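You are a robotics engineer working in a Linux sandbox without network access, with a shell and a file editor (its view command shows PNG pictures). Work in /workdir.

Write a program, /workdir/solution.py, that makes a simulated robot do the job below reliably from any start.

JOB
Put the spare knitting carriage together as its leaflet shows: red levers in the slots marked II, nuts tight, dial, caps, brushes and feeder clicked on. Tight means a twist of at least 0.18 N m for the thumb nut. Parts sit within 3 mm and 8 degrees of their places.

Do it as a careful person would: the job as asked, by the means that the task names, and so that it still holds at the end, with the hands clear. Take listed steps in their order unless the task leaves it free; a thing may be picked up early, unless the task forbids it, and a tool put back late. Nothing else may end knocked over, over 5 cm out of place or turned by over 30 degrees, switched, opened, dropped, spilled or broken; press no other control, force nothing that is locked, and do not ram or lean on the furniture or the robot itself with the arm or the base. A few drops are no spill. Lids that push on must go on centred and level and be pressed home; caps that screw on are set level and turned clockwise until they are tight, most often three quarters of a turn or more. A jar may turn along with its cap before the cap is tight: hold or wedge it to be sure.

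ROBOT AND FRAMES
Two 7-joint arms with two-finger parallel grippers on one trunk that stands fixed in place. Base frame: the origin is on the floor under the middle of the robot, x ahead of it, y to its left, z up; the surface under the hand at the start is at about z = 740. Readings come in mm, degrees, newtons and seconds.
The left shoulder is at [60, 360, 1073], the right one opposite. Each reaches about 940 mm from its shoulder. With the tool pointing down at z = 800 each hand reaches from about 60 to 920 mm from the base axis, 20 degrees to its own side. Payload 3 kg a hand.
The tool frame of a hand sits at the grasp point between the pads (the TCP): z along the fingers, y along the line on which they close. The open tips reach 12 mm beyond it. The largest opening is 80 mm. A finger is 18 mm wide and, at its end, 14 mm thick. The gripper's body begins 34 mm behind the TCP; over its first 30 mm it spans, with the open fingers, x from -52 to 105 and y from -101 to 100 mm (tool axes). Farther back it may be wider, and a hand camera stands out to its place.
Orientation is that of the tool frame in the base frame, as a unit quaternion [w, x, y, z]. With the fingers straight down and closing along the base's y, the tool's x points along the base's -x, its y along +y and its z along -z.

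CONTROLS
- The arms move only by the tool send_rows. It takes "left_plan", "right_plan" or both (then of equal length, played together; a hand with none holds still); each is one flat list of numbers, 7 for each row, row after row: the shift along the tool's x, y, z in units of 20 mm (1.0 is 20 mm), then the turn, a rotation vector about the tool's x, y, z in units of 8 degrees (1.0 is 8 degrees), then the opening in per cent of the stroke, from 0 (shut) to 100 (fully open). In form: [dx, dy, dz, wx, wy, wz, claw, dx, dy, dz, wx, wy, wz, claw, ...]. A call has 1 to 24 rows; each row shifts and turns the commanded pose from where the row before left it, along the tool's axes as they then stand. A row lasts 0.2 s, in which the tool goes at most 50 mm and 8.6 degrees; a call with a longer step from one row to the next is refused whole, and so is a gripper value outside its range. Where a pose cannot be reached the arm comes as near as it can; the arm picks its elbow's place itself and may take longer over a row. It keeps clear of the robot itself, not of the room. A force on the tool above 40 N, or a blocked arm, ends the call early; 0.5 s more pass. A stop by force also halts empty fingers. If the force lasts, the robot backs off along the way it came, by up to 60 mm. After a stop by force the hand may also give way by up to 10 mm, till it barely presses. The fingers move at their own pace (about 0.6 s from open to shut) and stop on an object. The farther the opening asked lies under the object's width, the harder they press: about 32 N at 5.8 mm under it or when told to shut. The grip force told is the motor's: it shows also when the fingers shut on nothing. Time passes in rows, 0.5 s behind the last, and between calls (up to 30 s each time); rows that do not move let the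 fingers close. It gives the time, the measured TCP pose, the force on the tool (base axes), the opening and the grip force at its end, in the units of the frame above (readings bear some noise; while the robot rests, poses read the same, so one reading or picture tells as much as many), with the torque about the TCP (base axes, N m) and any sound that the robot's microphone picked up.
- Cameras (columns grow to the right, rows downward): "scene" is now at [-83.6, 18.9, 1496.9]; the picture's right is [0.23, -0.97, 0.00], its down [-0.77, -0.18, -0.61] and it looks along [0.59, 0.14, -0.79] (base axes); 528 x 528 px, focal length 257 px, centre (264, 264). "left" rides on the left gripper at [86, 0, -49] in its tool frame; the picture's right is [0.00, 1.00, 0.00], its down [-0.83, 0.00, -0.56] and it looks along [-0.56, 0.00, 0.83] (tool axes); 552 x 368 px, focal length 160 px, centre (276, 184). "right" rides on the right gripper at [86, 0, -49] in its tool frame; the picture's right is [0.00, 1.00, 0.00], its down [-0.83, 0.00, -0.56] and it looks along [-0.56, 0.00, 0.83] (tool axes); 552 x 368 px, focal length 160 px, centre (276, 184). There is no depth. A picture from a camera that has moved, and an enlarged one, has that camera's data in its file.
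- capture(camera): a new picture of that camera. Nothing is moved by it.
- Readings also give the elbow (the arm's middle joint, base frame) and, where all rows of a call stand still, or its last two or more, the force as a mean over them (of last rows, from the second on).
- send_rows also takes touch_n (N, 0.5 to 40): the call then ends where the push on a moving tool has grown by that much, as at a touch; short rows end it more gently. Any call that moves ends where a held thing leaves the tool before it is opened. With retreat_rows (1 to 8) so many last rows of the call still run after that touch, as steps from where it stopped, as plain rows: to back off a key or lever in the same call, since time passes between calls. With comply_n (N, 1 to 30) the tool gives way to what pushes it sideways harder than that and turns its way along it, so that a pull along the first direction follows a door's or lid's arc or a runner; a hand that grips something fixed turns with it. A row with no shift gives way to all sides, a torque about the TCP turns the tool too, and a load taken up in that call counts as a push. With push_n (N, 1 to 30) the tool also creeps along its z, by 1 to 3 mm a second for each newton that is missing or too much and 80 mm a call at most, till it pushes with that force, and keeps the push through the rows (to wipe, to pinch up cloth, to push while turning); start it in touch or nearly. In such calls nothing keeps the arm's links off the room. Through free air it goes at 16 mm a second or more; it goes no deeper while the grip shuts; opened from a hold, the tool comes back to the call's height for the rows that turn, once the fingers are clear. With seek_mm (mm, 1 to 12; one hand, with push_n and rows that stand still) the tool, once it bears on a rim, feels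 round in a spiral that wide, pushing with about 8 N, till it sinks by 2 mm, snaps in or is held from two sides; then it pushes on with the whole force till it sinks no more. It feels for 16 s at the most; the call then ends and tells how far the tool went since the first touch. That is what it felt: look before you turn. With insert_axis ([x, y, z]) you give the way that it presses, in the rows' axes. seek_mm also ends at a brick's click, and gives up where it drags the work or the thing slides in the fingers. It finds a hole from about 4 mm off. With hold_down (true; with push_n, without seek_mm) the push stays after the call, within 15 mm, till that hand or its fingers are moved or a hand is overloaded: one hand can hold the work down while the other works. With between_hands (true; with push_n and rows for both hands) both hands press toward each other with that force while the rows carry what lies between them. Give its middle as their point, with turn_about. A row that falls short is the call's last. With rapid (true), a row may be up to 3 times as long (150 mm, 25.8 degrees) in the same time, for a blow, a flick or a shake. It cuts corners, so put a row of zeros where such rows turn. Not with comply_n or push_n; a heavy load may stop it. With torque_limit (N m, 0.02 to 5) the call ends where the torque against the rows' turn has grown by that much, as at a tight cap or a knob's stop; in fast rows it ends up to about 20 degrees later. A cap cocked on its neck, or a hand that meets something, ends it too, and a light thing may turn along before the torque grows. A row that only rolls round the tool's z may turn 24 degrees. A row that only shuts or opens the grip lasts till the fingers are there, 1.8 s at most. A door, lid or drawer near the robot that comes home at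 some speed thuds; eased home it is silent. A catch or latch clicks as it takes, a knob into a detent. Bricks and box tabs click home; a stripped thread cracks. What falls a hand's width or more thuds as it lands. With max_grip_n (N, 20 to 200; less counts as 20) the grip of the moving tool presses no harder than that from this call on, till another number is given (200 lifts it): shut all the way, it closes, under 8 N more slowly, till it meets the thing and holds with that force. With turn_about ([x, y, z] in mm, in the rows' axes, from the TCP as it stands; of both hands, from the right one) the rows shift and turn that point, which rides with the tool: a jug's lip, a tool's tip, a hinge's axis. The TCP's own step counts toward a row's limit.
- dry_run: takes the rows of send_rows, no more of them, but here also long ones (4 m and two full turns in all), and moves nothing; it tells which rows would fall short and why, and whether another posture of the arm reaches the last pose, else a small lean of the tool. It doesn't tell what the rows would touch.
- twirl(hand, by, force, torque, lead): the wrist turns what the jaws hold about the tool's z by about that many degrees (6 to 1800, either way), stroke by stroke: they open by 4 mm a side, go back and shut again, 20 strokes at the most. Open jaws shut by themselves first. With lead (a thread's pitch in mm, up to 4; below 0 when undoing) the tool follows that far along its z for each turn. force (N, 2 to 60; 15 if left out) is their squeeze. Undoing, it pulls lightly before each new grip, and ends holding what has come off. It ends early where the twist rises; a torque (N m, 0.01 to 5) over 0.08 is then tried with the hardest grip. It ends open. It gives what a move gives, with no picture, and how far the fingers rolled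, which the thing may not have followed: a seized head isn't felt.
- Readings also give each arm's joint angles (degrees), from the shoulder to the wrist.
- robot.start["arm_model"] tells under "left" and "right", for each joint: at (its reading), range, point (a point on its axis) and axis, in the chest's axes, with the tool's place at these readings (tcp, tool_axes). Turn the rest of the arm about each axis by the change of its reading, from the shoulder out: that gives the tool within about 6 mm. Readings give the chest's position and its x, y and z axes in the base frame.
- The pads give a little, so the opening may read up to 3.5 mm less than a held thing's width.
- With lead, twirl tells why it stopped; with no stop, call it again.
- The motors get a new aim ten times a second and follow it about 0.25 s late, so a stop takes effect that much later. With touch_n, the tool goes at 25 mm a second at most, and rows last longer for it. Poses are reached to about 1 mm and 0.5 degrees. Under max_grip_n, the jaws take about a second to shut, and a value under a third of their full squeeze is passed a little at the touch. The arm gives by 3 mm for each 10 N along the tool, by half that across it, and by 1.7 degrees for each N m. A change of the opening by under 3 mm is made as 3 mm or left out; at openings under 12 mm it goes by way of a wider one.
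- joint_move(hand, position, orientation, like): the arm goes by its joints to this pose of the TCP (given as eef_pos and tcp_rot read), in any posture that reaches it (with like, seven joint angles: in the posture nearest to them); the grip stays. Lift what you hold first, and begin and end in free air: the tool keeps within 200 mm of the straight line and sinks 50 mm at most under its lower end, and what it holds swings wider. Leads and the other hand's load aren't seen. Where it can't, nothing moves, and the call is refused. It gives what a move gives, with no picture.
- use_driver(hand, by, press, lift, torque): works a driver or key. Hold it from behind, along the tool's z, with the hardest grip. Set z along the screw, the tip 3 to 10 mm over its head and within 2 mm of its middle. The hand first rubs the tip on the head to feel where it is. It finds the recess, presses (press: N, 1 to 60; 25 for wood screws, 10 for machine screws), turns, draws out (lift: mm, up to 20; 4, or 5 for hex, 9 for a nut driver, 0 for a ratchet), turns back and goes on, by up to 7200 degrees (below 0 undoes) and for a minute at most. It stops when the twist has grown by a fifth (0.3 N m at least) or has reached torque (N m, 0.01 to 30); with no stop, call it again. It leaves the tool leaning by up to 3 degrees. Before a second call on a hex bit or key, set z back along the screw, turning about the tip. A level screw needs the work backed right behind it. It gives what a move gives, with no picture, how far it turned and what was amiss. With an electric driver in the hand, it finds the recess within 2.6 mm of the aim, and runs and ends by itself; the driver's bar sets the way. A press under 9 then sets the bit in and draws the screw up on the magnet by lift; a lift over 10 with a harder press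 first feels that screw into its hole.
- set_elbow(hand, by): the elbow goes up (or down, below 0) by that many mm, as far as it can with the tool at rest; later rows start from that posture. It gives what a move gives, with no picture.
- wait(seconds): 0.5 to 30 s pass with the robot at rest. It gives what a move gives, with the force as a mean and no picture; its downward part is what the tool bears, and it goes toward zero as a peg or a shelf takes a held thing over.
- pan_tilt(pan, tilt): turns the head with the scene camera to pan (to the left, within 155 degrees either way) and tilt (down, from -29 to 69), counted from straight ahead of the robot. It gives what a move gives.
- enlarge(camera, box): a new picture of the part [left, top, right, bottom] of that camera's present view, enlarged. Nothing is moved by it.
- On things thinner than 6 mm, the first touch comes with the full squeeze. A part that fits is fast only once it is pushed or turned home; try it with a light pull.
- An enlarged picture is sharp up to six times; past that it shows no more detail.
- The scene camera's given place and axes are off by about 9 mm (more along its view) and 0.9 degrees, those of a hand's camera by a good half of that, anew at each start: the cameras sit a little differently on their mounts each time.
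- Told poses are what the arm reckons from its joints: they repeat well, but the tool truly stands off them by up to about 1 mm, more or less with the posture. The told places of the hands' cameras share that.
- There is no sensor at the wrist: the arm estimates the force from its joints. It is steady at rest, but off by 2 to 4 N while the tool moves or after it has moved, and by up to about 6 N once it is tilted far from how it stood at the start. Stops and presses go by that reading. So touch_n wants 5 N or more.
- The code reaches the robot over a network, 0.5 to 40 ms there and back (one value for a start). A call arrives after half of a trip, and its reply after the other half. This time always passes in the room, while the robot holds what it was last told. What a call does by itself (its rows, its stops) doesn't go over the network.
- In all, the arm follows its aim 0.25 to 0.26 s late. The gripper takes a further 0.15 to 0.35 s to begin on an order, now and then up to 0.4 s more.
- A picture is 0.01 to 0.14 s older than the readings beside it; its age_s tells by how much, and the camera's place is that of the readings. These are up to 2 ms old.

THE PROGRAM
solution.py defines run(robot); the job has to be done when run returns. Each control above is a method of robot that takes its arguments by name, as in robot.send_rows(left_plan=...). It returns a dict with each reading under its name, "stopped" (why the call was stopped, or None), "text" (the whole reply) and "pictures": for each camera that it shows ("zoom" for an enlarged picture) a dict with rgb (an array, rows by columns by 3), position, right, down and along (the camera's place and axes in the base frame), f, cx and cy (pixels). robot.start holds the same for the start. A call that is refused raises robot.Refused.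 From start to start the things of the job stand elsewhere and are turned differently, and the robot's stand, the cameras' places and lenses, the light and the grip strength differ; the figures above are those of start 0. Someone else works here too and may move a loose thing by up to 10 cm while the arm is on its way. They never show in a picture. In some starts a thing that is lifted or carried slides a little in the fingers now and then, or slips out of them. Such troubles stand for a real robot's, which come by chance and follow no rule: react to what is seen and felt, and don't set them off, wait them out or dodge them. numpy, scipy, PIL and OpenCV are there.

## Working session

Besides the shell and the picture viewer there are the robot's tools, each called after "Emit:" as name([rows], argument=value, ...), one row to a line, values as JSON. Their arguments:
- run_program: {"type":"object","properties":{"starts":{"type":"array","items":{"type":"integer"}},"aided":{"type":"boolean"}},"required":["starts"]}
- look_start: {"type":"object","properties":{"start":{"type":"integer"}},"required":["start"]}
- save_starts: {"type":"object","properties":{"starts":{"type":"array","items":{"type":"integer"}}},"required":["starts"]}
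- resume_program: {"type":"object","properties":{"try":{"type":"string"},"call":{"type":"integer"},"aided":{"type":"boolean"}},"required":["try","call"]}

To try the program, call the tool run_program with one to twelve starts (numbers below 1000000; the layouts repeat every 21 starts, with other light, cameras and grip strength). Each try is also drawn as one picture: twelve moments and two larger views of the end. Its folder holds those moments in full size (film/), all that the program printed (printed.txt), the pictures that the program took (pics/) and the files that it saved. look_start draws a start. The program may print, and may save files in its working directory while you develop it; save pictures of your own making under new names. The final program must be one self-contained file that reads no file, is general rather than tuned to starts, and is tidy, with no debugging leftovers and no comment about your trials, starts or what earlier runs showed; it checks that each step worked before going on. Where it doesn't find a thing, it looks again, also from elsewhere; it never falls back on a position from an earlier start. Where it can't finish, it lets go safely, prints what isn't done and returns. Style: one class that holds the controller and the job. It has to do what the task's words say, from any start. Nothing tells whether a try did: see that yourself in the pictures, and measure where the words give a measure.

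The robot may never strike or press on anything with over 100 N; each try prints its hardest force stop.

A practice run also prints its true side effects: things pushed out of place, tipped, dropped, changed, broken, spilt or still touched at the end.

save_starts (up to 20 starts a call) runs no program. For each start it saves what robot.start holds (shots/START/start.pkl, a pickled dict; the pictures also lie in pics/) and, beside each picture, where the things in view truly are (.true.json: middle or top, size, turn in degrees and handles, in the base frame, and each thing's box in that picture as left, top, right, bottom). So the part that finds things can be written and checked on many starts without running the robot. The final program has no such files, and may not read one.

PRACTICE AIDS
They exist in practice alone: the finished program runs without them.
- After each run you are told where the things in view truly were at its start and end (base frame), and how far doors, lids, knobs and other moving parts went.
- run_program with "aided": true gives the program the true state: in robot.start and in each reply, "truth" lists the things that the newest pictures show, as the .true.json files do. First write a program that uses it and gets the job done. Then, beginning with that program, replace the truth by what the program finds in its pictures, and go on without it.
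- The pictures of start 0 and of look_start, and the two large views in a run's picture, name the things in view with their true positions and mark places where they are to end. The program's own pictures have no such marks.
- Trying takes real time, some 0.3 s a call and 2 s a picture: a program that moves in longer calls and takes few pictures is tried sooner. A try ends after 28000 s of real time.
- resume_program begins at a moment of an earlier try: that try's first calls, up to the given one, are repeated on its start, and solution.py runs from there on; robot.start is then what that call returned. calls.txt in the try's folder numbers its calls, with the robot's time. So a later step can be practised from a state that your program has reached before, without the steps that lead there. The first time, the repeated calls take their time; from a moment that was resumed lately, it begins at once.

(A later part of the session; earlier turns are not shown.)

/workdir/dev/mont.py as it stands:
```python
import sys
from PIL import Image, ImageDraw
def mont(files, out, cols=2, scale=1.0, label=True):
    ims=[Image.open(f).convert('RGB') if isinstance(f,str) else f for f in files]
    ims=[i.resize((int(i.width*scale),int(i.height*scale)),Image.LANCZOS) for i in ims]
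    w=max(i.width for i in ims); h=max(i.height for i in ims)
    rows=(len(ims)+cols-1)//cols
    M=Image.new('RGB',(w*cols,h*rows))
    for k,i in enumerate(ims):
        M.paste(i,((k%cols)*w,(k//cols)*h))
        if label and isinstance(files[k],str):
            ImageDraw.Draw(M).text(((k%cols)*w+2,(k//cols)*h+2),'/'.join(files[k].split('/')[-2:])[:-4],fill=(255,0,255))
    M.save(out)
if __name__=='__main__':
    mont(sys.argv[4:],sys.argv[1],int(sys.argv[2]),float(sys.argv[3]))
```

Emit:
run_program(starts=[47,49,60,52,53,54,55,56])

```text
start 47: the program ran to its end; ended at 1338 s after 783 calls; force stops 0; side effects: none; picture: runs/030_start47/film.png
truly, at the start (base frame, mm): raising cam middle [575.0, -184.0, 747.0], turned 102.0 degrees; stitch cam middle [665.0, -207.0, 747.0], turned 13.0 degrees; stitch cam middle [725.0, -29.0, 747.0], turned -179.0 degrees; loose hold lever middle [483.0, -27.0, 756.0], turned -143.0 degrees; loose slip lever middle [627.0, -309.0, 756.0], turned 76.0 degrees; loose hold lever middle [842.0, -152.0, 756.0], turned -162.0 degrees; loose slip lever middle [626.0, -124.0, 756.0], turned 104.0 degrees; carriage cover middle [564.0, 545.0, 759.0], turned -105.0 degrees; dial ring middle [332.0, 45.0, 744.0], turned -71.0 degrees; loose carriage handle middle [748.0, 481.0, 766.0], turned -104.0 degrees; counter tripper middle [475.0, 123.0, 749.0], turned -122.0 degrees; sinker plate middle [345.0, 272.0, 747.0], turned 40.0 degrees; numbered dial middle [490.0, -99.0, 748.0], turned -157.0 degrees; handle cap middle [694.0, -90.0, 748.0], turned -174.0 degrees; handle cap middle [581.0, -275.0, 748.0], turned -136.0 degrees; thumb nut middle [754.0, 73.0, 750.0], turned 61.0 degrees
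truly, at the end (base frame, mm): raising cam middle [693.0, 150.0, 769.0], turned -90.0 degrees; stitch cam middle [632.0, 185.0, 769.0], turned -90.0 degrees; stitch cam middle [632.0, 114.0, 769.0], turned -90.0 degrees; loose hold lever middle [629.0, 237.0, 778.0], turned 90.0 degrees; loose slip lever middle [699.0, 62.0, 778.0], turned -90.0 degrees; loose hold lever middle [630.0, 62.0, 778.0], turned -90.0 degrees; loose slip lever middle [698.0, 237.0, 778.0], turned 90.0 degrees; carriage cover middle [662.0, 150.0, 781.0], turned -90.0 degrees; dial ring middle [638.0, 149.0, 790.0], turned 4.0 degrees; loose carriage handle middle [674.0, 150.0, 812.0], turned -90.0 degrees; counter tripper middle [715.0, 150.0, 795.0], turned -90.0 degrees; sinker plate middle [555.0, 149.0, 769.0], turned -89.0 degrees; numbered dial middle [639.0, 150.0, 803.0], turned -82.0 degrees; handle cap middle [675.0, 218.0, 802.0], turned -175.0 degrees; handle cap middle [675.0, 82.0, 802.0], turned -121.0 degrees; thumb nut middle [568.0, 107.0, 774.0], turned -2.0 degrees
702 1219s TROUBLE fit a feeder - the feeder did not go into its place
The carriage is put together.

start 49: the program ran to its end; ended at 964 s after 392 calls; force stops 0; side effects: none; picture: runs/030_start49/film.png
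truly, at the start (base frame, mm): raising cam middle [482.0, 220.0, 747.0], turned 146.0 degrees; stitch cam middle [402.0, -131.0, 747.0], turned -81.0 degrees; stitch cam middle [881.0, -92.0, 747.0], turned -125.0 degrees; loose hold lever middle [378.0, 56.0, 756.0], turned 25.0 degrees; loose slip lever middle [891.0, -192.0, 756.0], turned -131.0 degrees; loose hold lever middle [499.0, 5.0, 756.0], turned 25.0 degrees; loose slip lever middle [733.0, -65.0, 756.0], turned 74.0 degrees; carriage cover middle [615.0, 491.0, 759.0], turned -95.0 degrees; dial ring middle [602.0, -243.0, 744.0], turned -27.0 degrees; loose carriage handle middle [863.0, 521.0, 766.0], turned 82.0 degrees; counter tripper middle [741.0, -272.0, 749.0], turned 177.0 degrees; sinker plate middle [394.0, 459.0, 758.0], turned 76.0 degrees; numbered dial middle [699.0, -350.0, 748.0], turned -39.0 degrees; handle cap middle [384.0, -226.0, 748.0], turned 129.0 degrees; handle cap middle [448.0, 113.0, 748.0], turned 124.0 degrees; thumb nut middle [400.0, -41.0, 750.0], turned -18.0 degrees
truly, at the end (base frame, mm): raising cam middle [482.0, 220.0, 747.0], turned 146.0 degrees; stitch cam middle [633.0, 186.0, 769.0], turned -91.0 degrees; stitch cam middle [948.0, -148.0, 748.0], turned -129.0 degrees; loose hold lever middle [378.0, 56.0, 756.0], turned 25.0 degrees; loose slip lever middle [695.0, -180.0, 756.0], turned -132.0 degrees; loose hold lever middle [499.0, 5.0, 756.0], turned 25.0 degrees; loose slip lever middle [733.0, -65.0, 756.0], turned 74.0 degrees; carriage cover middle [615.0, 491.0, 759.0], turned -95.0 degrees; dial ring middle [602.0, -243.0, 744.0], turned -27.0 degrees; loose carriage handle middle [863.0, 521.0, 766.0], turned 82.0 degrees; counter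 tripper middle [741.0, -272.0, 749.0], turned 177.0 degrees; sinker plate middle [394.0, 459.0, 758.0], turned 76.0 degrees; numbered dial middle [699.0, -350.0, 748.0], turned -39.0 degrees; handle cap middle [384.0, -226.0, 748.0], turned 129.0 degrees; handle cap middle [448.0, 113.0, 748.0], turned 124.0 degrees; thumb nut middle [400.0, -41.0, 750.0], turned -18.0 degrees
118  253s TROUBLE fit a stitch cam - the fingers cannot get at the stitch cam
134  286s TROUBLE fit a stitch cam - the fingers cannot get at the stitch cam
150  328s TROUBLE fit a stitch cam - the fingers cannot get at the stitch cam
166  370s TROUBLE fit a stitch cam - the fingers cannot get at the stitch cam
182  412s TROUBLE fit a stitch cam - the fingers cannot get at the stitch cam
198  455s TROUBLE fit a stitch cam - the fingers cannot get at the stitch cam
214  499s TROUBLE fit a stitch cam - the fingers cannot get at the stitch cam
230  542s TROUBLE fit a stitch cam - the fingers cannot get at the stitch cam
246  587s TROUBLE fit a stitch cam - the fingers cannot get at the stitch cam
262  629s TROUBLE fit a stitch cam - the fingers cannot get at the stitch cam
278  668s TROUBLE fit a stitch cam - the fingers cannot get at the stitch cam
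294  708s TROUBLE fit a stitch cam - the fingers cannot get at the stitch cam
310  750s TROUBLE fit a stitch cam - the fingers cannot get at the stitch cam
326  793s TROUBLE fit a stitch cam - the fingers cannot get at the stitch cam
342  834s TROUBLE fit a stitch cam - the fingers cannot get at the stitch cam
358  875s TROUBLE fit a stitch cam - the fingers cannot get at the stitch cam
374  915s TROUBLE fit a stitch cam - the fingers cannot get at the stitch cam
390  955s TROUBLE fit a stitch cam - the fingers cannot get at the stitch cam
Giving up: there seems to be no way to find the stitch cam.
Not done: find the stitch cam, fit a stitch cam, fit a raising cam, fit a hold lever, fit a hold lever, fit a slip lever, fit a slip lever, fit a cover, fit a tripper, fit a ring, fit a dial, fit a handle, fit a cap, fit a cap, fit a sinker plate, fit a nut, run a nut down, fit a nut, run a nut down, tighten a nut, tighten a nut, fit a feeder, fit a brush, fit a brush.

start 60: the program ran to its end; ended at 1178 s after 709 calls; force stops 0; side effects: none; picture: runs/030_start60/film.png
truly, at the start (base frame, mm): raising cam middle [589.0, -99.0, 747.0], turned 135.0 degrees; stitch cam middle [870.0, -116.0, 747.0], turned -63.0 degrees; stitch cam middle [844.0, -190.0, 747.0], turned 97.0 degrees; loose hold lever middle [455.0, 180.0, 756.0], turned 91.0 degrees; loose slip lever middle [502.0, 220.0, 756.0], turned -117.0 degrees; loose hold lever middle [365.0, -210.0, 756.0], turned -66.0 degrees; loose slip lever middle [520.0, -252.0, 756.0], turned 9.0 degrees; carriage cover middle [679.0, 468.0, 759.0], turned -89.0 degrees; dial ring middle [487.0, -155.0, 744.0], turned -131.0 degrees; loose carriage handle middle [889.0, 500.0, 766.0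], turned -159.0 degrees; counter tripper middle [490.0, -338.0, 749.0], turned -71.0 degrees; sinker plate middle [413.0, 360.0, 747.0], turned -122.0 degrees; numbered dial middle [595.0, -269.0, 748.0], turned 110.0 degrees; handle cap middle [441.0, 50.0, 748.0], turned 175.0 degrees; handle cap middle [322.0, 53.0, 748.0], turned 66.0 degrees; thumb nut middle [758.0, 109.0, 750.0], turned -107.0 degrees
truly, at the end (base frame, mm): raising cam middle [693.0, 150.0, 769.0], turned -90.0 degrees; stitch cam middle [633.0, 113.0, 769.0], turned -90.0 degrees; stitch cam middle [632.0, 185.0, 769.0], turned -90.0 degrees; loose hold lever middle [629.0, 62.0, 778.0], turned -90.0 degrees; loose slip lever middle [699.0, 62.0, 778.0], turned -90.0 degrees; carriage cover middle [662.0, 150.0, 781.0], turned -90.0 degrees; dial ring middle [638.0, 150.0, 790.0], turned -55.0 degrees; loose carriage handle middle [674.0, 150.0, 812.0], turned 90.0 degrees; counter tripper middle [715.0, 149.0, 795.0], turned -90.0 degrees; sinker plate middle [555.0, 151.0, 769.0], turned -90.0 degrees; numbered dial middle [639.0, 150.0, 803.0], turned 65.0 degrees; handle cap middle [675.0, 82.0, 802.0], turned -171.0 degrees; thumb nut middle [568.0, 193.0, 774.0], turned -163.0 degrees; brush wheel middle [544.0, 232.0, 774.0], turned -94.0 degrees; thumb nut middle [568.0, 107.0, 774.0], turned 12.0 degrees; brush wheel middle [544.0, 70.0, 774.0], turned 48.0 degrees
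The carriage is put together.

start 52: the program ran to its end; ended at 1211 s after 700 calls; force stops 0; side effects: none; picture: runs/030_start52/film.png
truly, at the start (base frame, mm): raising cam middle [480.0, 25.0, 747.0], turned -151.0 degrees; stitch cam middle [442.0, -122.0, 747.0], turned 37.0 degrees; stitch cam middle [411.0, -386.0, 747.0], turned 168.0 degrees; loose hold lever middle [922.0, -377.0, 756.0], turned -175.0 degrees; loose slip lever middle [912.0, -181.0, 756.0], turned -90.0 degrees; loose hold lever middle [692.0, -474.0, 756.0], turned -99.0 degrees; loose slip lever middle [598.0, -356.0, 756.0], turned -7.0 degrees; carriage cover middle [676.0, 347.0, 759.0], turned 74.0 degrees; dial ring middle [361.0, -233.0, 744.0], turned 55.0 degrees; loose carriage handle middle [817.0, 468.0, 766.0], turned -81.0 degrees; counter tripper middle [333.0, -133.0, 749.0], turned 95.0 degrees; sinker plate middle [474.0, 217.0, 747.0], turned 101.0 degrees; numbered dial middle [641.0, -301.0, 748.0], turned 159.0 degrees; handle cap middle [746.0, -384.0, 748.0], turned 95.0 degrees; handle cap middle [498.0, -50.0, 748.0], turned -158.0 degrees; thumb nut middle [576.0, -121.0, 750.0], turned -163.0 degrees
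truly, at the end (base frame, mm): raising cam middle [693.0, 50.0, 769.0], turned -90.0 degrees; stitch cam middle [633.0, 14.0, 769.0], turned -90.0 degrees; loose hold lever middle [630.0, -38.0, 778.0], turned -90.0 degrees; loose slip lever middle [699.0, -38.0, 778.0], turned -90.0 degrees; loose hold lever middle [630.0, 137.0, 778.0], turned 90.0 degrees; loose slip lever middle [699.0, 137.0, 778.0], turned 90.0 degrees; carriage cover middle [663.0, 50.0, 781.0], turned -90.0 degrees; dial ring middle [638.0, 50.0, 790.0], turned 144.0 degrees; loose carriage handle middle [674.0, 50.0, 812.0], turned -90.0 degrees; counter tripper middle [716.0, 51.0, 795.0], turned -90.0 degrees; sinker plate middle [555.0, 51.0, 769.0], turned -90.0 degrees; numbered dial middle [639.0, 50.0, 803.0], turned 124.0 degrees; handle cap middle [675.0, -18.0, 802.0], turned 129.0 degrees; handle cap middle [675.0, 118.0, 802.0], turned 172.0 degrees; thumb nut middle [568.0, 7.0, 774.0], turned -143.0 degrees; brush wheel middle [543.0, 131.0, 774.0], turned -171.0 degrees
233  406s TROUBLE fit a cover - the fingers did not close well on the cover
The carriage is put together.

start 53: the program ran to its end; ended at 1386 s after 831 calls; force stops 0; side effects: none; picture: runs/030_start53/film.png
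truly, at the start (base frame, mm): raising cam middle [648.0, -23.0, 747.0], turned 123.0 degrees; stitch cam middle [604.0, -302.0, 747.0], turned -161.0 degrees; stitch cam middle [453.0, -110.0, 747.0], turned 176.0 degrees; loose hold lever middle [593.0, -247.0, 756.0], turned -18.0 degrees; loose slip lever middle [508.0, 25.0, 756.0], turned -93.0 degrees; loose hold lever middle [728.0, -64.0, 756.0], turned -158.0 degrees; loose slip lever middle [688.0, -174.0, 756.0], turned -49.0 degrees; carriage cover middle [665.0, 463.0, 759.0], turned -86.0 degrees; dial ring middle [458.0, 135.0, 744.0], turned -130.0 degrees; loose carriage handle middle [819.0, 439.0, 766.0], turned 83.0 degrees; counter tripper middle [804.0, -266.0, 749.0], turned 13.0 degrees; sinker plate middle [459.0, 383.0, 747.0], turned -59.0 degrees; numbered dial middle [729.0, -241.0, 748.0], turned 49.0 degrees; handle cap middle [645.0, -85.0, 748.0], turned -77.0 degrees; handle cap middle [545.0, 83.0, 748.0], turned -130.0 degrees; thumb nut middle [386.0, -36.0, 750.0], turned 135.0 degrees
truly, at the end (base frame, mm): raising cam middle [742.0, 150.0, 769.0], turned -90.0 degrees; stitch cam middle [682.0, 114.0, 769.0], turned -90.0 degrees; stitch cam middle [683.0, 186.0, 769.0], turned -90.0 degrees; loose hold lever middle [679.0, 62.0, 778.0], turned -91.0 degrees; loose slip lever middle [749.0, 238.0, 778.0], turned 90.0 degrees; loose hold lever middle [680.0, 238.0, 778.0], turned 90.0 degrees; loose slip lever middle [749.0, 62.0, 778.0], turned -90.0 degrees; carriage cover middle [712.0, 150.0, 781.0], turned -90.0 degrees; dial ring middle [689.0, 150.0, 790.0], turned -66.0 degrees; loose carriage handle middle [724.0, 151.0, 812.0], turned 90.0 degrees; counter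 tripper middle [765.0, 151.0, 795.0], turned -90.0 degrees; sinker plate middle [606.0, 151.0, 769.0], turned -90.0 degrees; numbered dial middle [689.0, 150.0, 803.0], turned 21.0 degrees; handle cap middle [725.0, 218.0, 802.0], turned -62.0 degrees; handle cap middle [725.0, 82.0, 802.0], turned -161.0 degrees; thumb nut middle [618.0, 108.0, 774.0], turned 165.0 degrees
194  328s TROUBLE fit a slip lever - the slip lever sits badly in the fingers
470  820s DROPPED the nut slipped out of the fingers [653.40 6.70 810.50]
801 1339s TROUBLE fit a brush - the brush did not go into its place
The carriage is put together.

start 54: the program ran to its end; ended at 1172 s after 700 calls; force stops 0; side effects: none; picture: runs/030_start54/film.png
truly, at the start (base frame, mm): raising cam middle [354.0, 160.0, 747.0], turned 64.0 degrees; stitch cam middle [487.0, -46.0, 747.0], turned -45.0 degrees; stitch cam middle [627.0, -142.0, 747.0], turned -56.0 degrees; loose hold lever middle [486.0, 53.0, 756.0], turned 87.0 degrees; loose slip lever middle [553.0, -103.0, 756.0], turned -46.0 degrees; loose hold lever middle [515.0, -281.0, 756.0], turned -157.0 degrees; loose slip lever middle [299.0, -19.0, 756.0], turned 33.0 degrees; carriage cover middle [627.0, 448.0, 759.0], turned -82.0 degrees; dial ring middle [905.0, -152.0, 744.0], turned -131.0 degrees; loose carriage handle middle [856.0, 479.0, 766.0], turned 4.0 degrees; counter tripper middle [511.0, -224.0, 749.0], turned -115.0 degrees; sinker plate middle [405.0, 384.0, 758.0], turned -25.0 degrees; numbered dial middle [754.0, -275.0, 748.0], turned -172.0 degrees; handle cap middle [800.0, -150.0, 748.0], turned -54.0 degrees; handle cap middle [448.0, -114.0, 748.0], turned -83.0 degrees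; thumb nut middle [736.0, -50.0, 750.0], turned 134.0 degrees
truly, at the end (base frame, mm): stitch cam middle [633.0, 114.0, 769.0], turned -90.0 degrees; stitch cam middle [633.0, 186.0, 769.0], turned -91.0 degrees; loose hold lever middle [630.0, 238.0, 778.0], turned 90.0 degrees; loose slip lever middle [699.0, 62.0, 778.0], turned -90.0 degrees; loose hold lever middle [630.0, 63.0, 778.0], turned -90.0 degrees; carriage cover middle [663.0, 150.0, 781.0], turned -90.0 degrees; dial ring middle [639.0, 150.0, 790.0], turned -135.0 degrees; loose carriage handle middle [675.0, 150.0, 812.0], turned -90.0 degrees; counter tripper middle [715.0, 149.0, 795.0], turned -90.0 degrees; sinker plate middle [555.0, 150.0, 769.0], turned -90.0 degrees; numbered dial middle [639.0, 150.0, 803.0], turned 156.0 degrees; handle cap middle [675.0, 82.0, 802.0], turned -40.0 degrees; handle cap middle [675.0, 218.0, 802.0], turned -68.0 degrees; thumb nut middle [568.0, 194.0, 774.0], turned -171.0 degrees; brush wheel middle [545.0, 69.0, 774.0], turned -11.0 degrees; thumb nut middle [568.0, 108.0, 774.0], turned -174.0 degrees
The carriage is put together.

start 55: the program ran to its end; ended at 1298 s after 774 calls; force stops 1, the hardest at 40 N; side effects: none; picture: runs/030_start55/film.png
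truly, at the start (base frame, mm): raising cam middle [767.0, 6.0, 747.0], turned -105.0 degrees; stitch cam middle [749.0, -68.0, 747.0], turned -167.0 degrees; stitch cam middle [531.0, 57.0, 747.0], turned -62.0 degrees; loose hold lever middle [687.0, 42.0, 756.0], turned -144.0 degrees; loose slip lever middle [646.0, -139.0, 756.0], turned -156.0 degrees; loose hold lever middle [825.0, -13.0, 756.0], turned -40.0 degrees; loose slip lever middle [362.0, 108.0, 756.0], turned 51.0 degrees; carriage cover middle [717.0, 632.0, 759.0], turned 105.0 degrees; dial ring middle [830.0, -195.0, 744.0], turned -101.0 degrees; loose carriage handle middle [873.0, 592.0, 766.0], turned 91.0 degrees; counter tripper middle [417.0, -70.0, 749.0], turned -173.0 degrees; sinker plate middle [427.0, 359.0, 747.0], turned -100.0 degrees; numbered dial middle [859.0, -118.0, 748.0], turned 102.0 degrees; handle cap middle [657.0, 120.0, 748.0], turned 60.0 degrees; handle cap middle [683.0, -197.0, 748.0], turned -112.0 degrees; thumb nut middle [717.0, -119.0, 750.0], turned -167.0 degrees
truly, at the end (base frame, mm): raising cam middle [694.0, 300.0, 769.0], turned -90.0 degrees; stitch cam middle [634.0, 263.0, 769.0], turned -90.0 degrees; stitch cam middle [634.0, 336.0, 769.0], turned -90.0 degrees; loose hold lever middle [631.0, 387.0, 778.0], turned 90.0 degrees; loose slip lever middle [699.0, 212.0, 778.0], turned -90.0 degrees; loose hold lever middle [630.0, 212.0, 778.0], turned -90.0 degrees; carriage cover middle [663.0, 299.0, 781.0], turned -90.0 degrees; dial ring middle [639.0, 299.0, 790.0], turned -37.0 degrees; loose carriage handle middle [675.0, 299.0, 812.0], turned 90.0 degrees; counter tripper middle [715.0, 299.0, 795.0], turned -90.0 degrees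; sinker plate middle [556.0, 300.0, 769.0], turned -90.0 degrees; numbered dial middle [639.0, 299.0, 803.0], turned 157.0 degrees; handle cap middle [675.0, 231.0, 802.0], turned 60.0 degrees; handle cap middle [675.0, 367.0, 802.0], turned -157.0 degrees; thumb nut middle [568.0, 343.0, 774.0], turned -131.0 degrees; brush wheel middle [545.0, 381.0, 774.0], turned 71.0 degrees
354  596s DROPPED the cap slipped out of the fingers [678.90 96.60 805.90]
The carriage is put together.

start 56: the program ran to its end; ended at 1187 s after 718 calls; force stops 0; side effects: none; picture: runs/030_start56/film.png
truly, at the start (base frame, mm): raising cam middle [402.0, 194.0, 747.0], turned 151.0 degrees; stitch cam middle [566.0, -88.0, 747.0], turned -88.0 degrees; stitch cam middle [652.0, -128.0, 747.0], turned -90.0 degrees; loose hold lever middle [560.0, -283.0, 756.0], turned -138.0 degrees; loose slip lever middle [462.0, 205.0, 756.0], turned 86.0 degrees; loose hold lever middle [450.0, -190.0, 756.0], turned 30.0 degrees; loose slip lever middle [468.0, 7.0, 756.0], turned 19.0 degrees; carriage cover middle [659.0, 457.0, 759.0], turned -88.0 degrees; dial ring middle [448.0, -92.0, 744.0], turned -55.0 degrees; loose carriage handle middle [893.0, 518.0, 766.0], turned -160.0 degrees; counter tripper middle [650.0, -211.0, 749.0], turned -9.0 degrees; sinker plate middle [462.0, 386.0, 756.0], turned 175.0 degrees; numbered dial middle [379.0, -196.0, 748.0], turned 130.0 degrees; handle cap middle [757.0, -173.0, 748.0], turned -21.0 degrees; handle cap middle [753.0, -99.0, 748.0], turned 42.0 degrees; thumb nut middle [483.0, 83.0, 750.0], turned -61.0 degrees
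truly, at the end (base frame, mm): raising cam middle [692.0, 199.0, 769.0], turned -90.0 degrees; stitch cam middle [632.0, 236.0, 769.0], turned -90.0 degrees; stitch cam middle [632.0, 164.0, 769.0], turned -90.0 degrees; loose hold lever middle [629.0, 111.0, 778.0], turned -90.0 degrees; loose slip lever middle [698.0, 111.0, 778.0], turned -90.0 degrees; loose hold lever middle [629.0, 287.0, 778.0], turned 90.0 degrees; loose slip lever middle [698.0, 287.0, 778.0], turned 90.0 degrees; carriage cover middle [661.0, 200.0, 781.0], turned -90.0 degrees; dial ring middle [638.0, 199.0, 790.0], turned 21.0 degrees; loose carriage handle middle [673.0, 199.0, 812.0], turned 90.0 degrees; counter tripper middle [714.0, 200.0, 795.0], turned -90.0 degrees; sinker plate middle [555.0, 200.0, 769.0], turned -90.0 degrees; numbered dial middle [638.0, 200.0, 803.0], turned -140.0 degrees; handle cap middle [674.0, 268.0, 802.0], turned 10.0 degrees; handle cap middle [674.0, 132.0, 802.0], turned 70.0 degrees; thumb nut middle [567.0, 157.0, 774.0], turned -68.0 degrees
644 1079s TROUBLE fit a brush - it is not clear how the brush sits in the fingers
The carriage is put together.
```

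```bash
cd /workdir; head -c 5000 runs/030_start49/notes.txt | grep -v "base view" | cut -c1-220; python3 dev/mont.py /tmp/m.png 3 0.9 $(ls runs/030_start49/f{08,09,10,11}*.jpg 2>/dev/null | tail -9)
```

```text
 10    4s base scores [0.84 0.61]
 27   44s red -9 0.22
 27   44s red 6 0.11
 45   70s base [639.39 150.03 761.92] 0.02 leaflet [135.22 44.56 -22.00] 0.74
 45   70s stock 20 ring(604,-243) cap(449,113) dial(700,-350) nut(612,-159) cap(385,-226) stitch cam(883,-92) raising cam(483,220) stitch cam(403,-130) nut(401,-40) tripper(742,-264) hold lever(500,5) hold lever(379,57) 
 45   70s MOVE 0 stitch cam fit left cost 0.93 [0 0 0] from [402.90 -129.79 739.93] to [633.38 186.03 761.92] tilts 0.01 0.01
 51  114s sight score 0.95 share 1.00 moved [-0.62 -0.91 -0.22] tilt 0.01
 55  121s closed 27.00 of 28 at [0.22 0.20 0.29] F [0.60 -0.90 0.00] 38.00
 56  121s held [1.00 1.00] vs plan [-0.52 0.02 0.25] [-0.55 -0.21 -0.56]
 60  130s slide 0.45 [0.17 0.03 -0.15] [0.43 0.12 0.50] scores 1.85 [1.84 1.84 1.84 1.84 0.96 0.89 0.84] width 27.00
 61  130s carriage [0.02 -0.09 0.21] -0.00 share 0.73
 63  134s down [-0.39 0.04 -0.18] F [0.00 -1.30 2.30] w 27.00  
 67  138s seated [-0.34 0.17] -0.41 share 0.88 score 1.00
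 67  138s MOVE 1 stitch cam fetch right cost 38.36 [-28 -7 0] from [882.58 -92.04 739.92] to [695.00 -155.00 739.92] tilts 0.00 0.00
 79  151s leads stitch cam [[1.05 0.23 949.17 -147.56 746.46] [1.05 0.27 949.92 -147.55 745.67] [0.56 4.21 952.73 -140.03 749.00] [0.55 2.98 954.27 -140.03 747.49]]
 83  165s leads stitch cam [[1.05 1.01 948.30 -147.42 747.59] [1.05 0.87 948.35 -147.41 747.52]]
 88  179s leads stitch cam [[1.05 0.51 948.35 -147.41 747.33] [1.04 0.73 948.32 -147.39 747.36]]
 88  179s LOCATED stitch cam 1.05 tilt 0.51 yaw -39.22 [948.35 -147.47 747.42]
 88  179s MAKE ROOM for stitch cam by slip lever 29.83 
 95  191s leads stitch cam [[1.06 0.25 948.94 -147.35 746.92] [1.06 0.25 948.93 -147.33 746.87] [1.06 0.28 948.76 -147.38 747.13] [1.06 0.27 948.71 -147.41 747.16]]
 99  205s leads stitch cam [[1.05 0.33 948.66 -147.37 747.19] [1.04 0.17 948.53 -147.44 747.41]]
104  219s leads stitch cam [[1.05 0.50 948.63 -147.34 747.09] [1.05 0.42 948.61 -147.31 747.13]]
104  219s LOCATED stitch cam 1.05 tilt 0.50 yaw -38.99 [948.70 -147.34 747.42]
104  219s MOVE 1 slip lever fetch right cost 24.48 [-28 0 0] from [892.54 -192.23 739.93] to [695.00 -180.00 739.92] tilts 0.03 0.00
107  233s sight score 0.87 share 0.99 moved [-1.48 1.11 -0.52] tilt 0.05
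111  240s closed 13.30 of 14 at [-0.44 -0.81 0.18] F [-0.10 0.50 1.20] 37.80
114  247s put down [0.37 0.14 -0.42] [-0.60 0.60 4.00] 13.30  
118  253s TROUBLE fit a stitch cam - the fingers cannot get at the stitch cam
125  257s leads stitch cam [[1.06 0.42 947.67 -147.56 748.32] [1.06 0.32 949.05 -147.22 746.79] [1.06 0.36 948.99 -147.23 746.79] [1.00 179.83 949.00 -147.26 746.80]]
129  272s leads stitch cam [[1.05 0.15 948.33 -147.40 747.61] [1.05 0.44 948.32 -147.37 747.61]]
134  286s leads stitch cam [[1.05 0.14 948.44 -147.29 747.38] [1.05 0.45 948.42 -147.27 747.34]]
134  286s LOCATED stitch cam 1.05 tilt 0.14 yaw -38.98 [948.44 -147.31 747.42]
134  286s TROUBLE fit a stitch cam - the fingers cannot get at the stitch cam
141  300s leads stitch cam [[1.06 0.06 949.05 -147.30 746.56] [1.06 0.30 947.94 -147.58 747.82] [1.06 0.05 949.19 -147.26 746.39] [0.32 34.97 950.15 -141.22 747.70]]
145  315s leads stitch cam [[1.05 0.67 948.14 -147.46 747.70] [1.05 0.67 948.31 -147.42 747.49]]
150  328s leads stitch cam [[1.05 0.52 948.26 -147.33 747.30] [1.05 0.69 948.41 -147.32 747.14]]
150  328s LOCATED stitch cam 1.05 tilt 0.52 yaw -39.11 [948.33 -147.35 747.42]
150  328s TROUBLE fit a stitch cam - the fingers cannot get at the stitch cam
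157  341s leads stitch cam [[1.06 0.06 948.88 -147.40 746.76] [1.06 0.47 947.76 -147.67 748.03] [1.06 0.29 948.91 -147.41 746.76] [1.06 0.29 948.81 -147.42 746.84]]
161  356s leads stitch cam [[1.05 0.36 947.99 -147.58 747.84] [1.05 0.32 947.91 -147.60 747.92]]
166  370s leads stitch cam [[1.05 0.42 948.30 -147.33 747.34] [1.05 0.44 948.29 -147.37 747.36]]
166  370s LOCATED stitch cam 1.05 tilt 0.42 yaw -39.08 [948.27 -147.38 747.42]
166  370s TROUBLE fit a stitch cam - the fingers cannot get at the stitch cam
173  384s leads stitch cam [[1.06 0.45 947.82 -147.73 748.19] [1.06 0.15 948.91 -147.46 746.95] [1.06 0.22 949.06 -147.41 746.78] [1.06 0.11 949.10 -147.39 746.72]]
177  398s leads stitch cam [[1.05 0.71 948.44 -147.52 747.57] [1.05 0.40 948.48 -147.51 747.53]]
182  412s leads stitch cam [[1.04 0.81 948.72 -1
```

View /workdir/runs/030_start49/film.png

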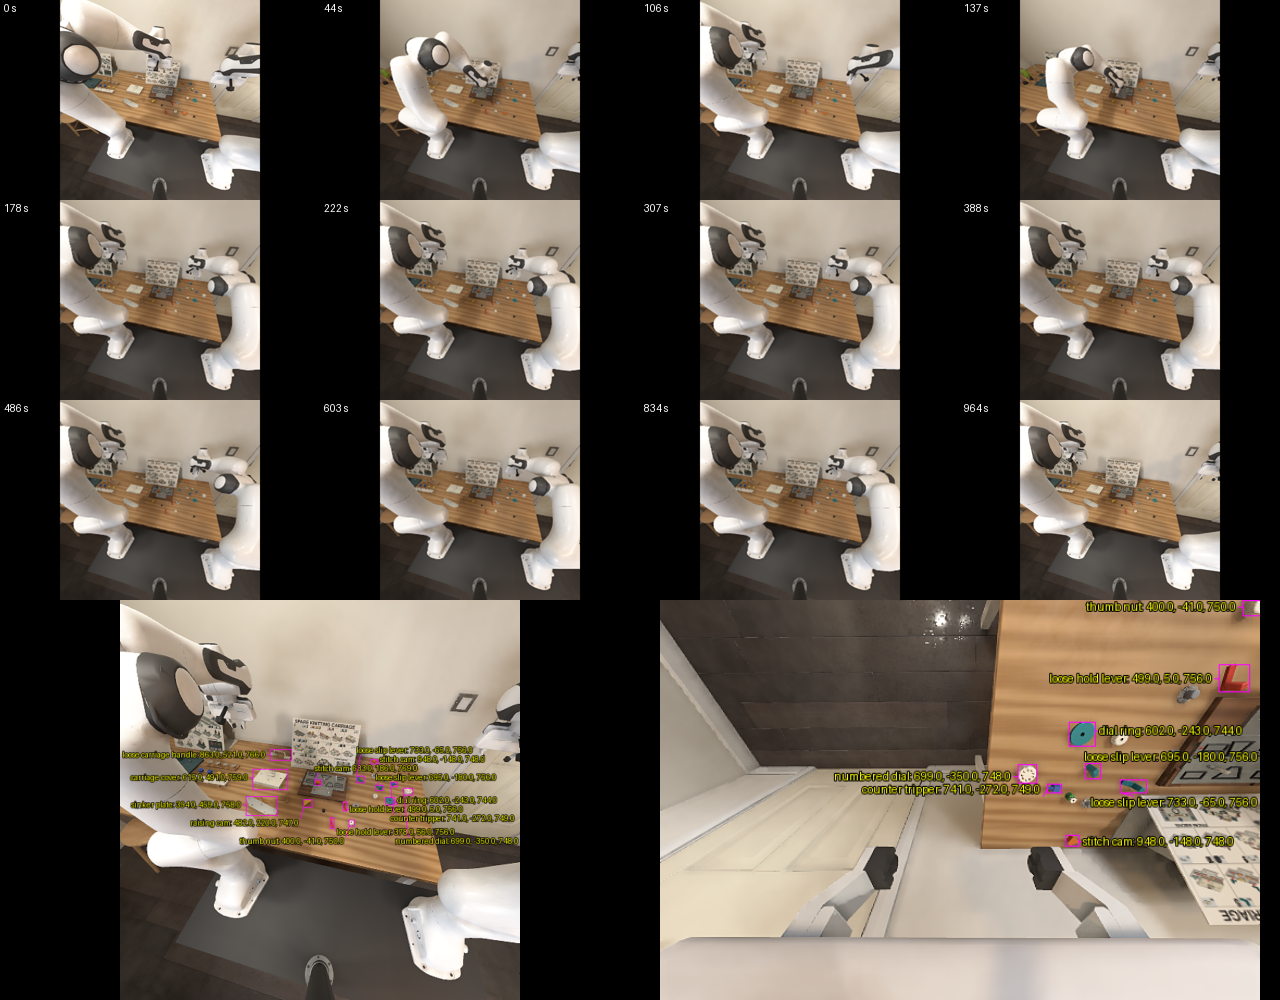

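```bash
cd /workdir && wc -l src/*.py && ls dev runs | head -120
```

```text
   214 src/a_geom.py
   238 src/b_vision.py
   495 src/c_things.py
   565 src/d_job.py
   645 src/e_job.py
   115 src/z_dev.py
  2272 total
dev:
base.py
build.py
cal0.py
cal1.py
cal2.py
cal3.py
cal4.py
cal5.py
cal6.py
calls.py
col1.py
dump_hold.py
e1.py
e2.py
e3.py
e4.py
e5.py
e6.py
ed.py
far.py
fitdev.py
geo.py
lays.pkl
lays.py
lib.py
mont.py
mosaic.py
old_geom.py
path.py
plan1.py
plan2.py
plan3.py
replay.py
settle.py
settle2.py
src_v1
src_v2
src_v3
src_v4
src_v5
src_v6
stats.py
sv1.py
sv2.py
t_brush.py
t_brush2.py
t_cal.py
t_cal2.py
t_fail.py
t_handle.py
t_hold.py
t_lay.py
t_mem.py
t_pass.py
t_pin.py
t_pin2.py
t_state.py
t_why.py
t_wrist.py
x_drop.py
x_nut.py
x_side.py
x_wrist.py

runs:
002_start1
003_start0
004_start0
005_start0
006_start0
007_start0
008_start0
008_start1
008_start16
009_start10
009_start2
009_start3
009_start4
009_start5
009_start6
009_start7
009_start8
009_start9
010_start11
010_start12
010_start13
010_start14
010_start15
010_start17
010_start18
010_start19
011_start0
012_start0
013_start0
014_start0
015_start0
016_start0
017_start0
018_start0
019_start0
020_start0
021_start0
021_start1
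021_start10
021_start16
021_start2
022_start2
023_start0
023_start1
023_start10
023_start16
023_start2
023_start3
024_start16
024_start19
024_start4
024_start6
025_start0
026_start0
```

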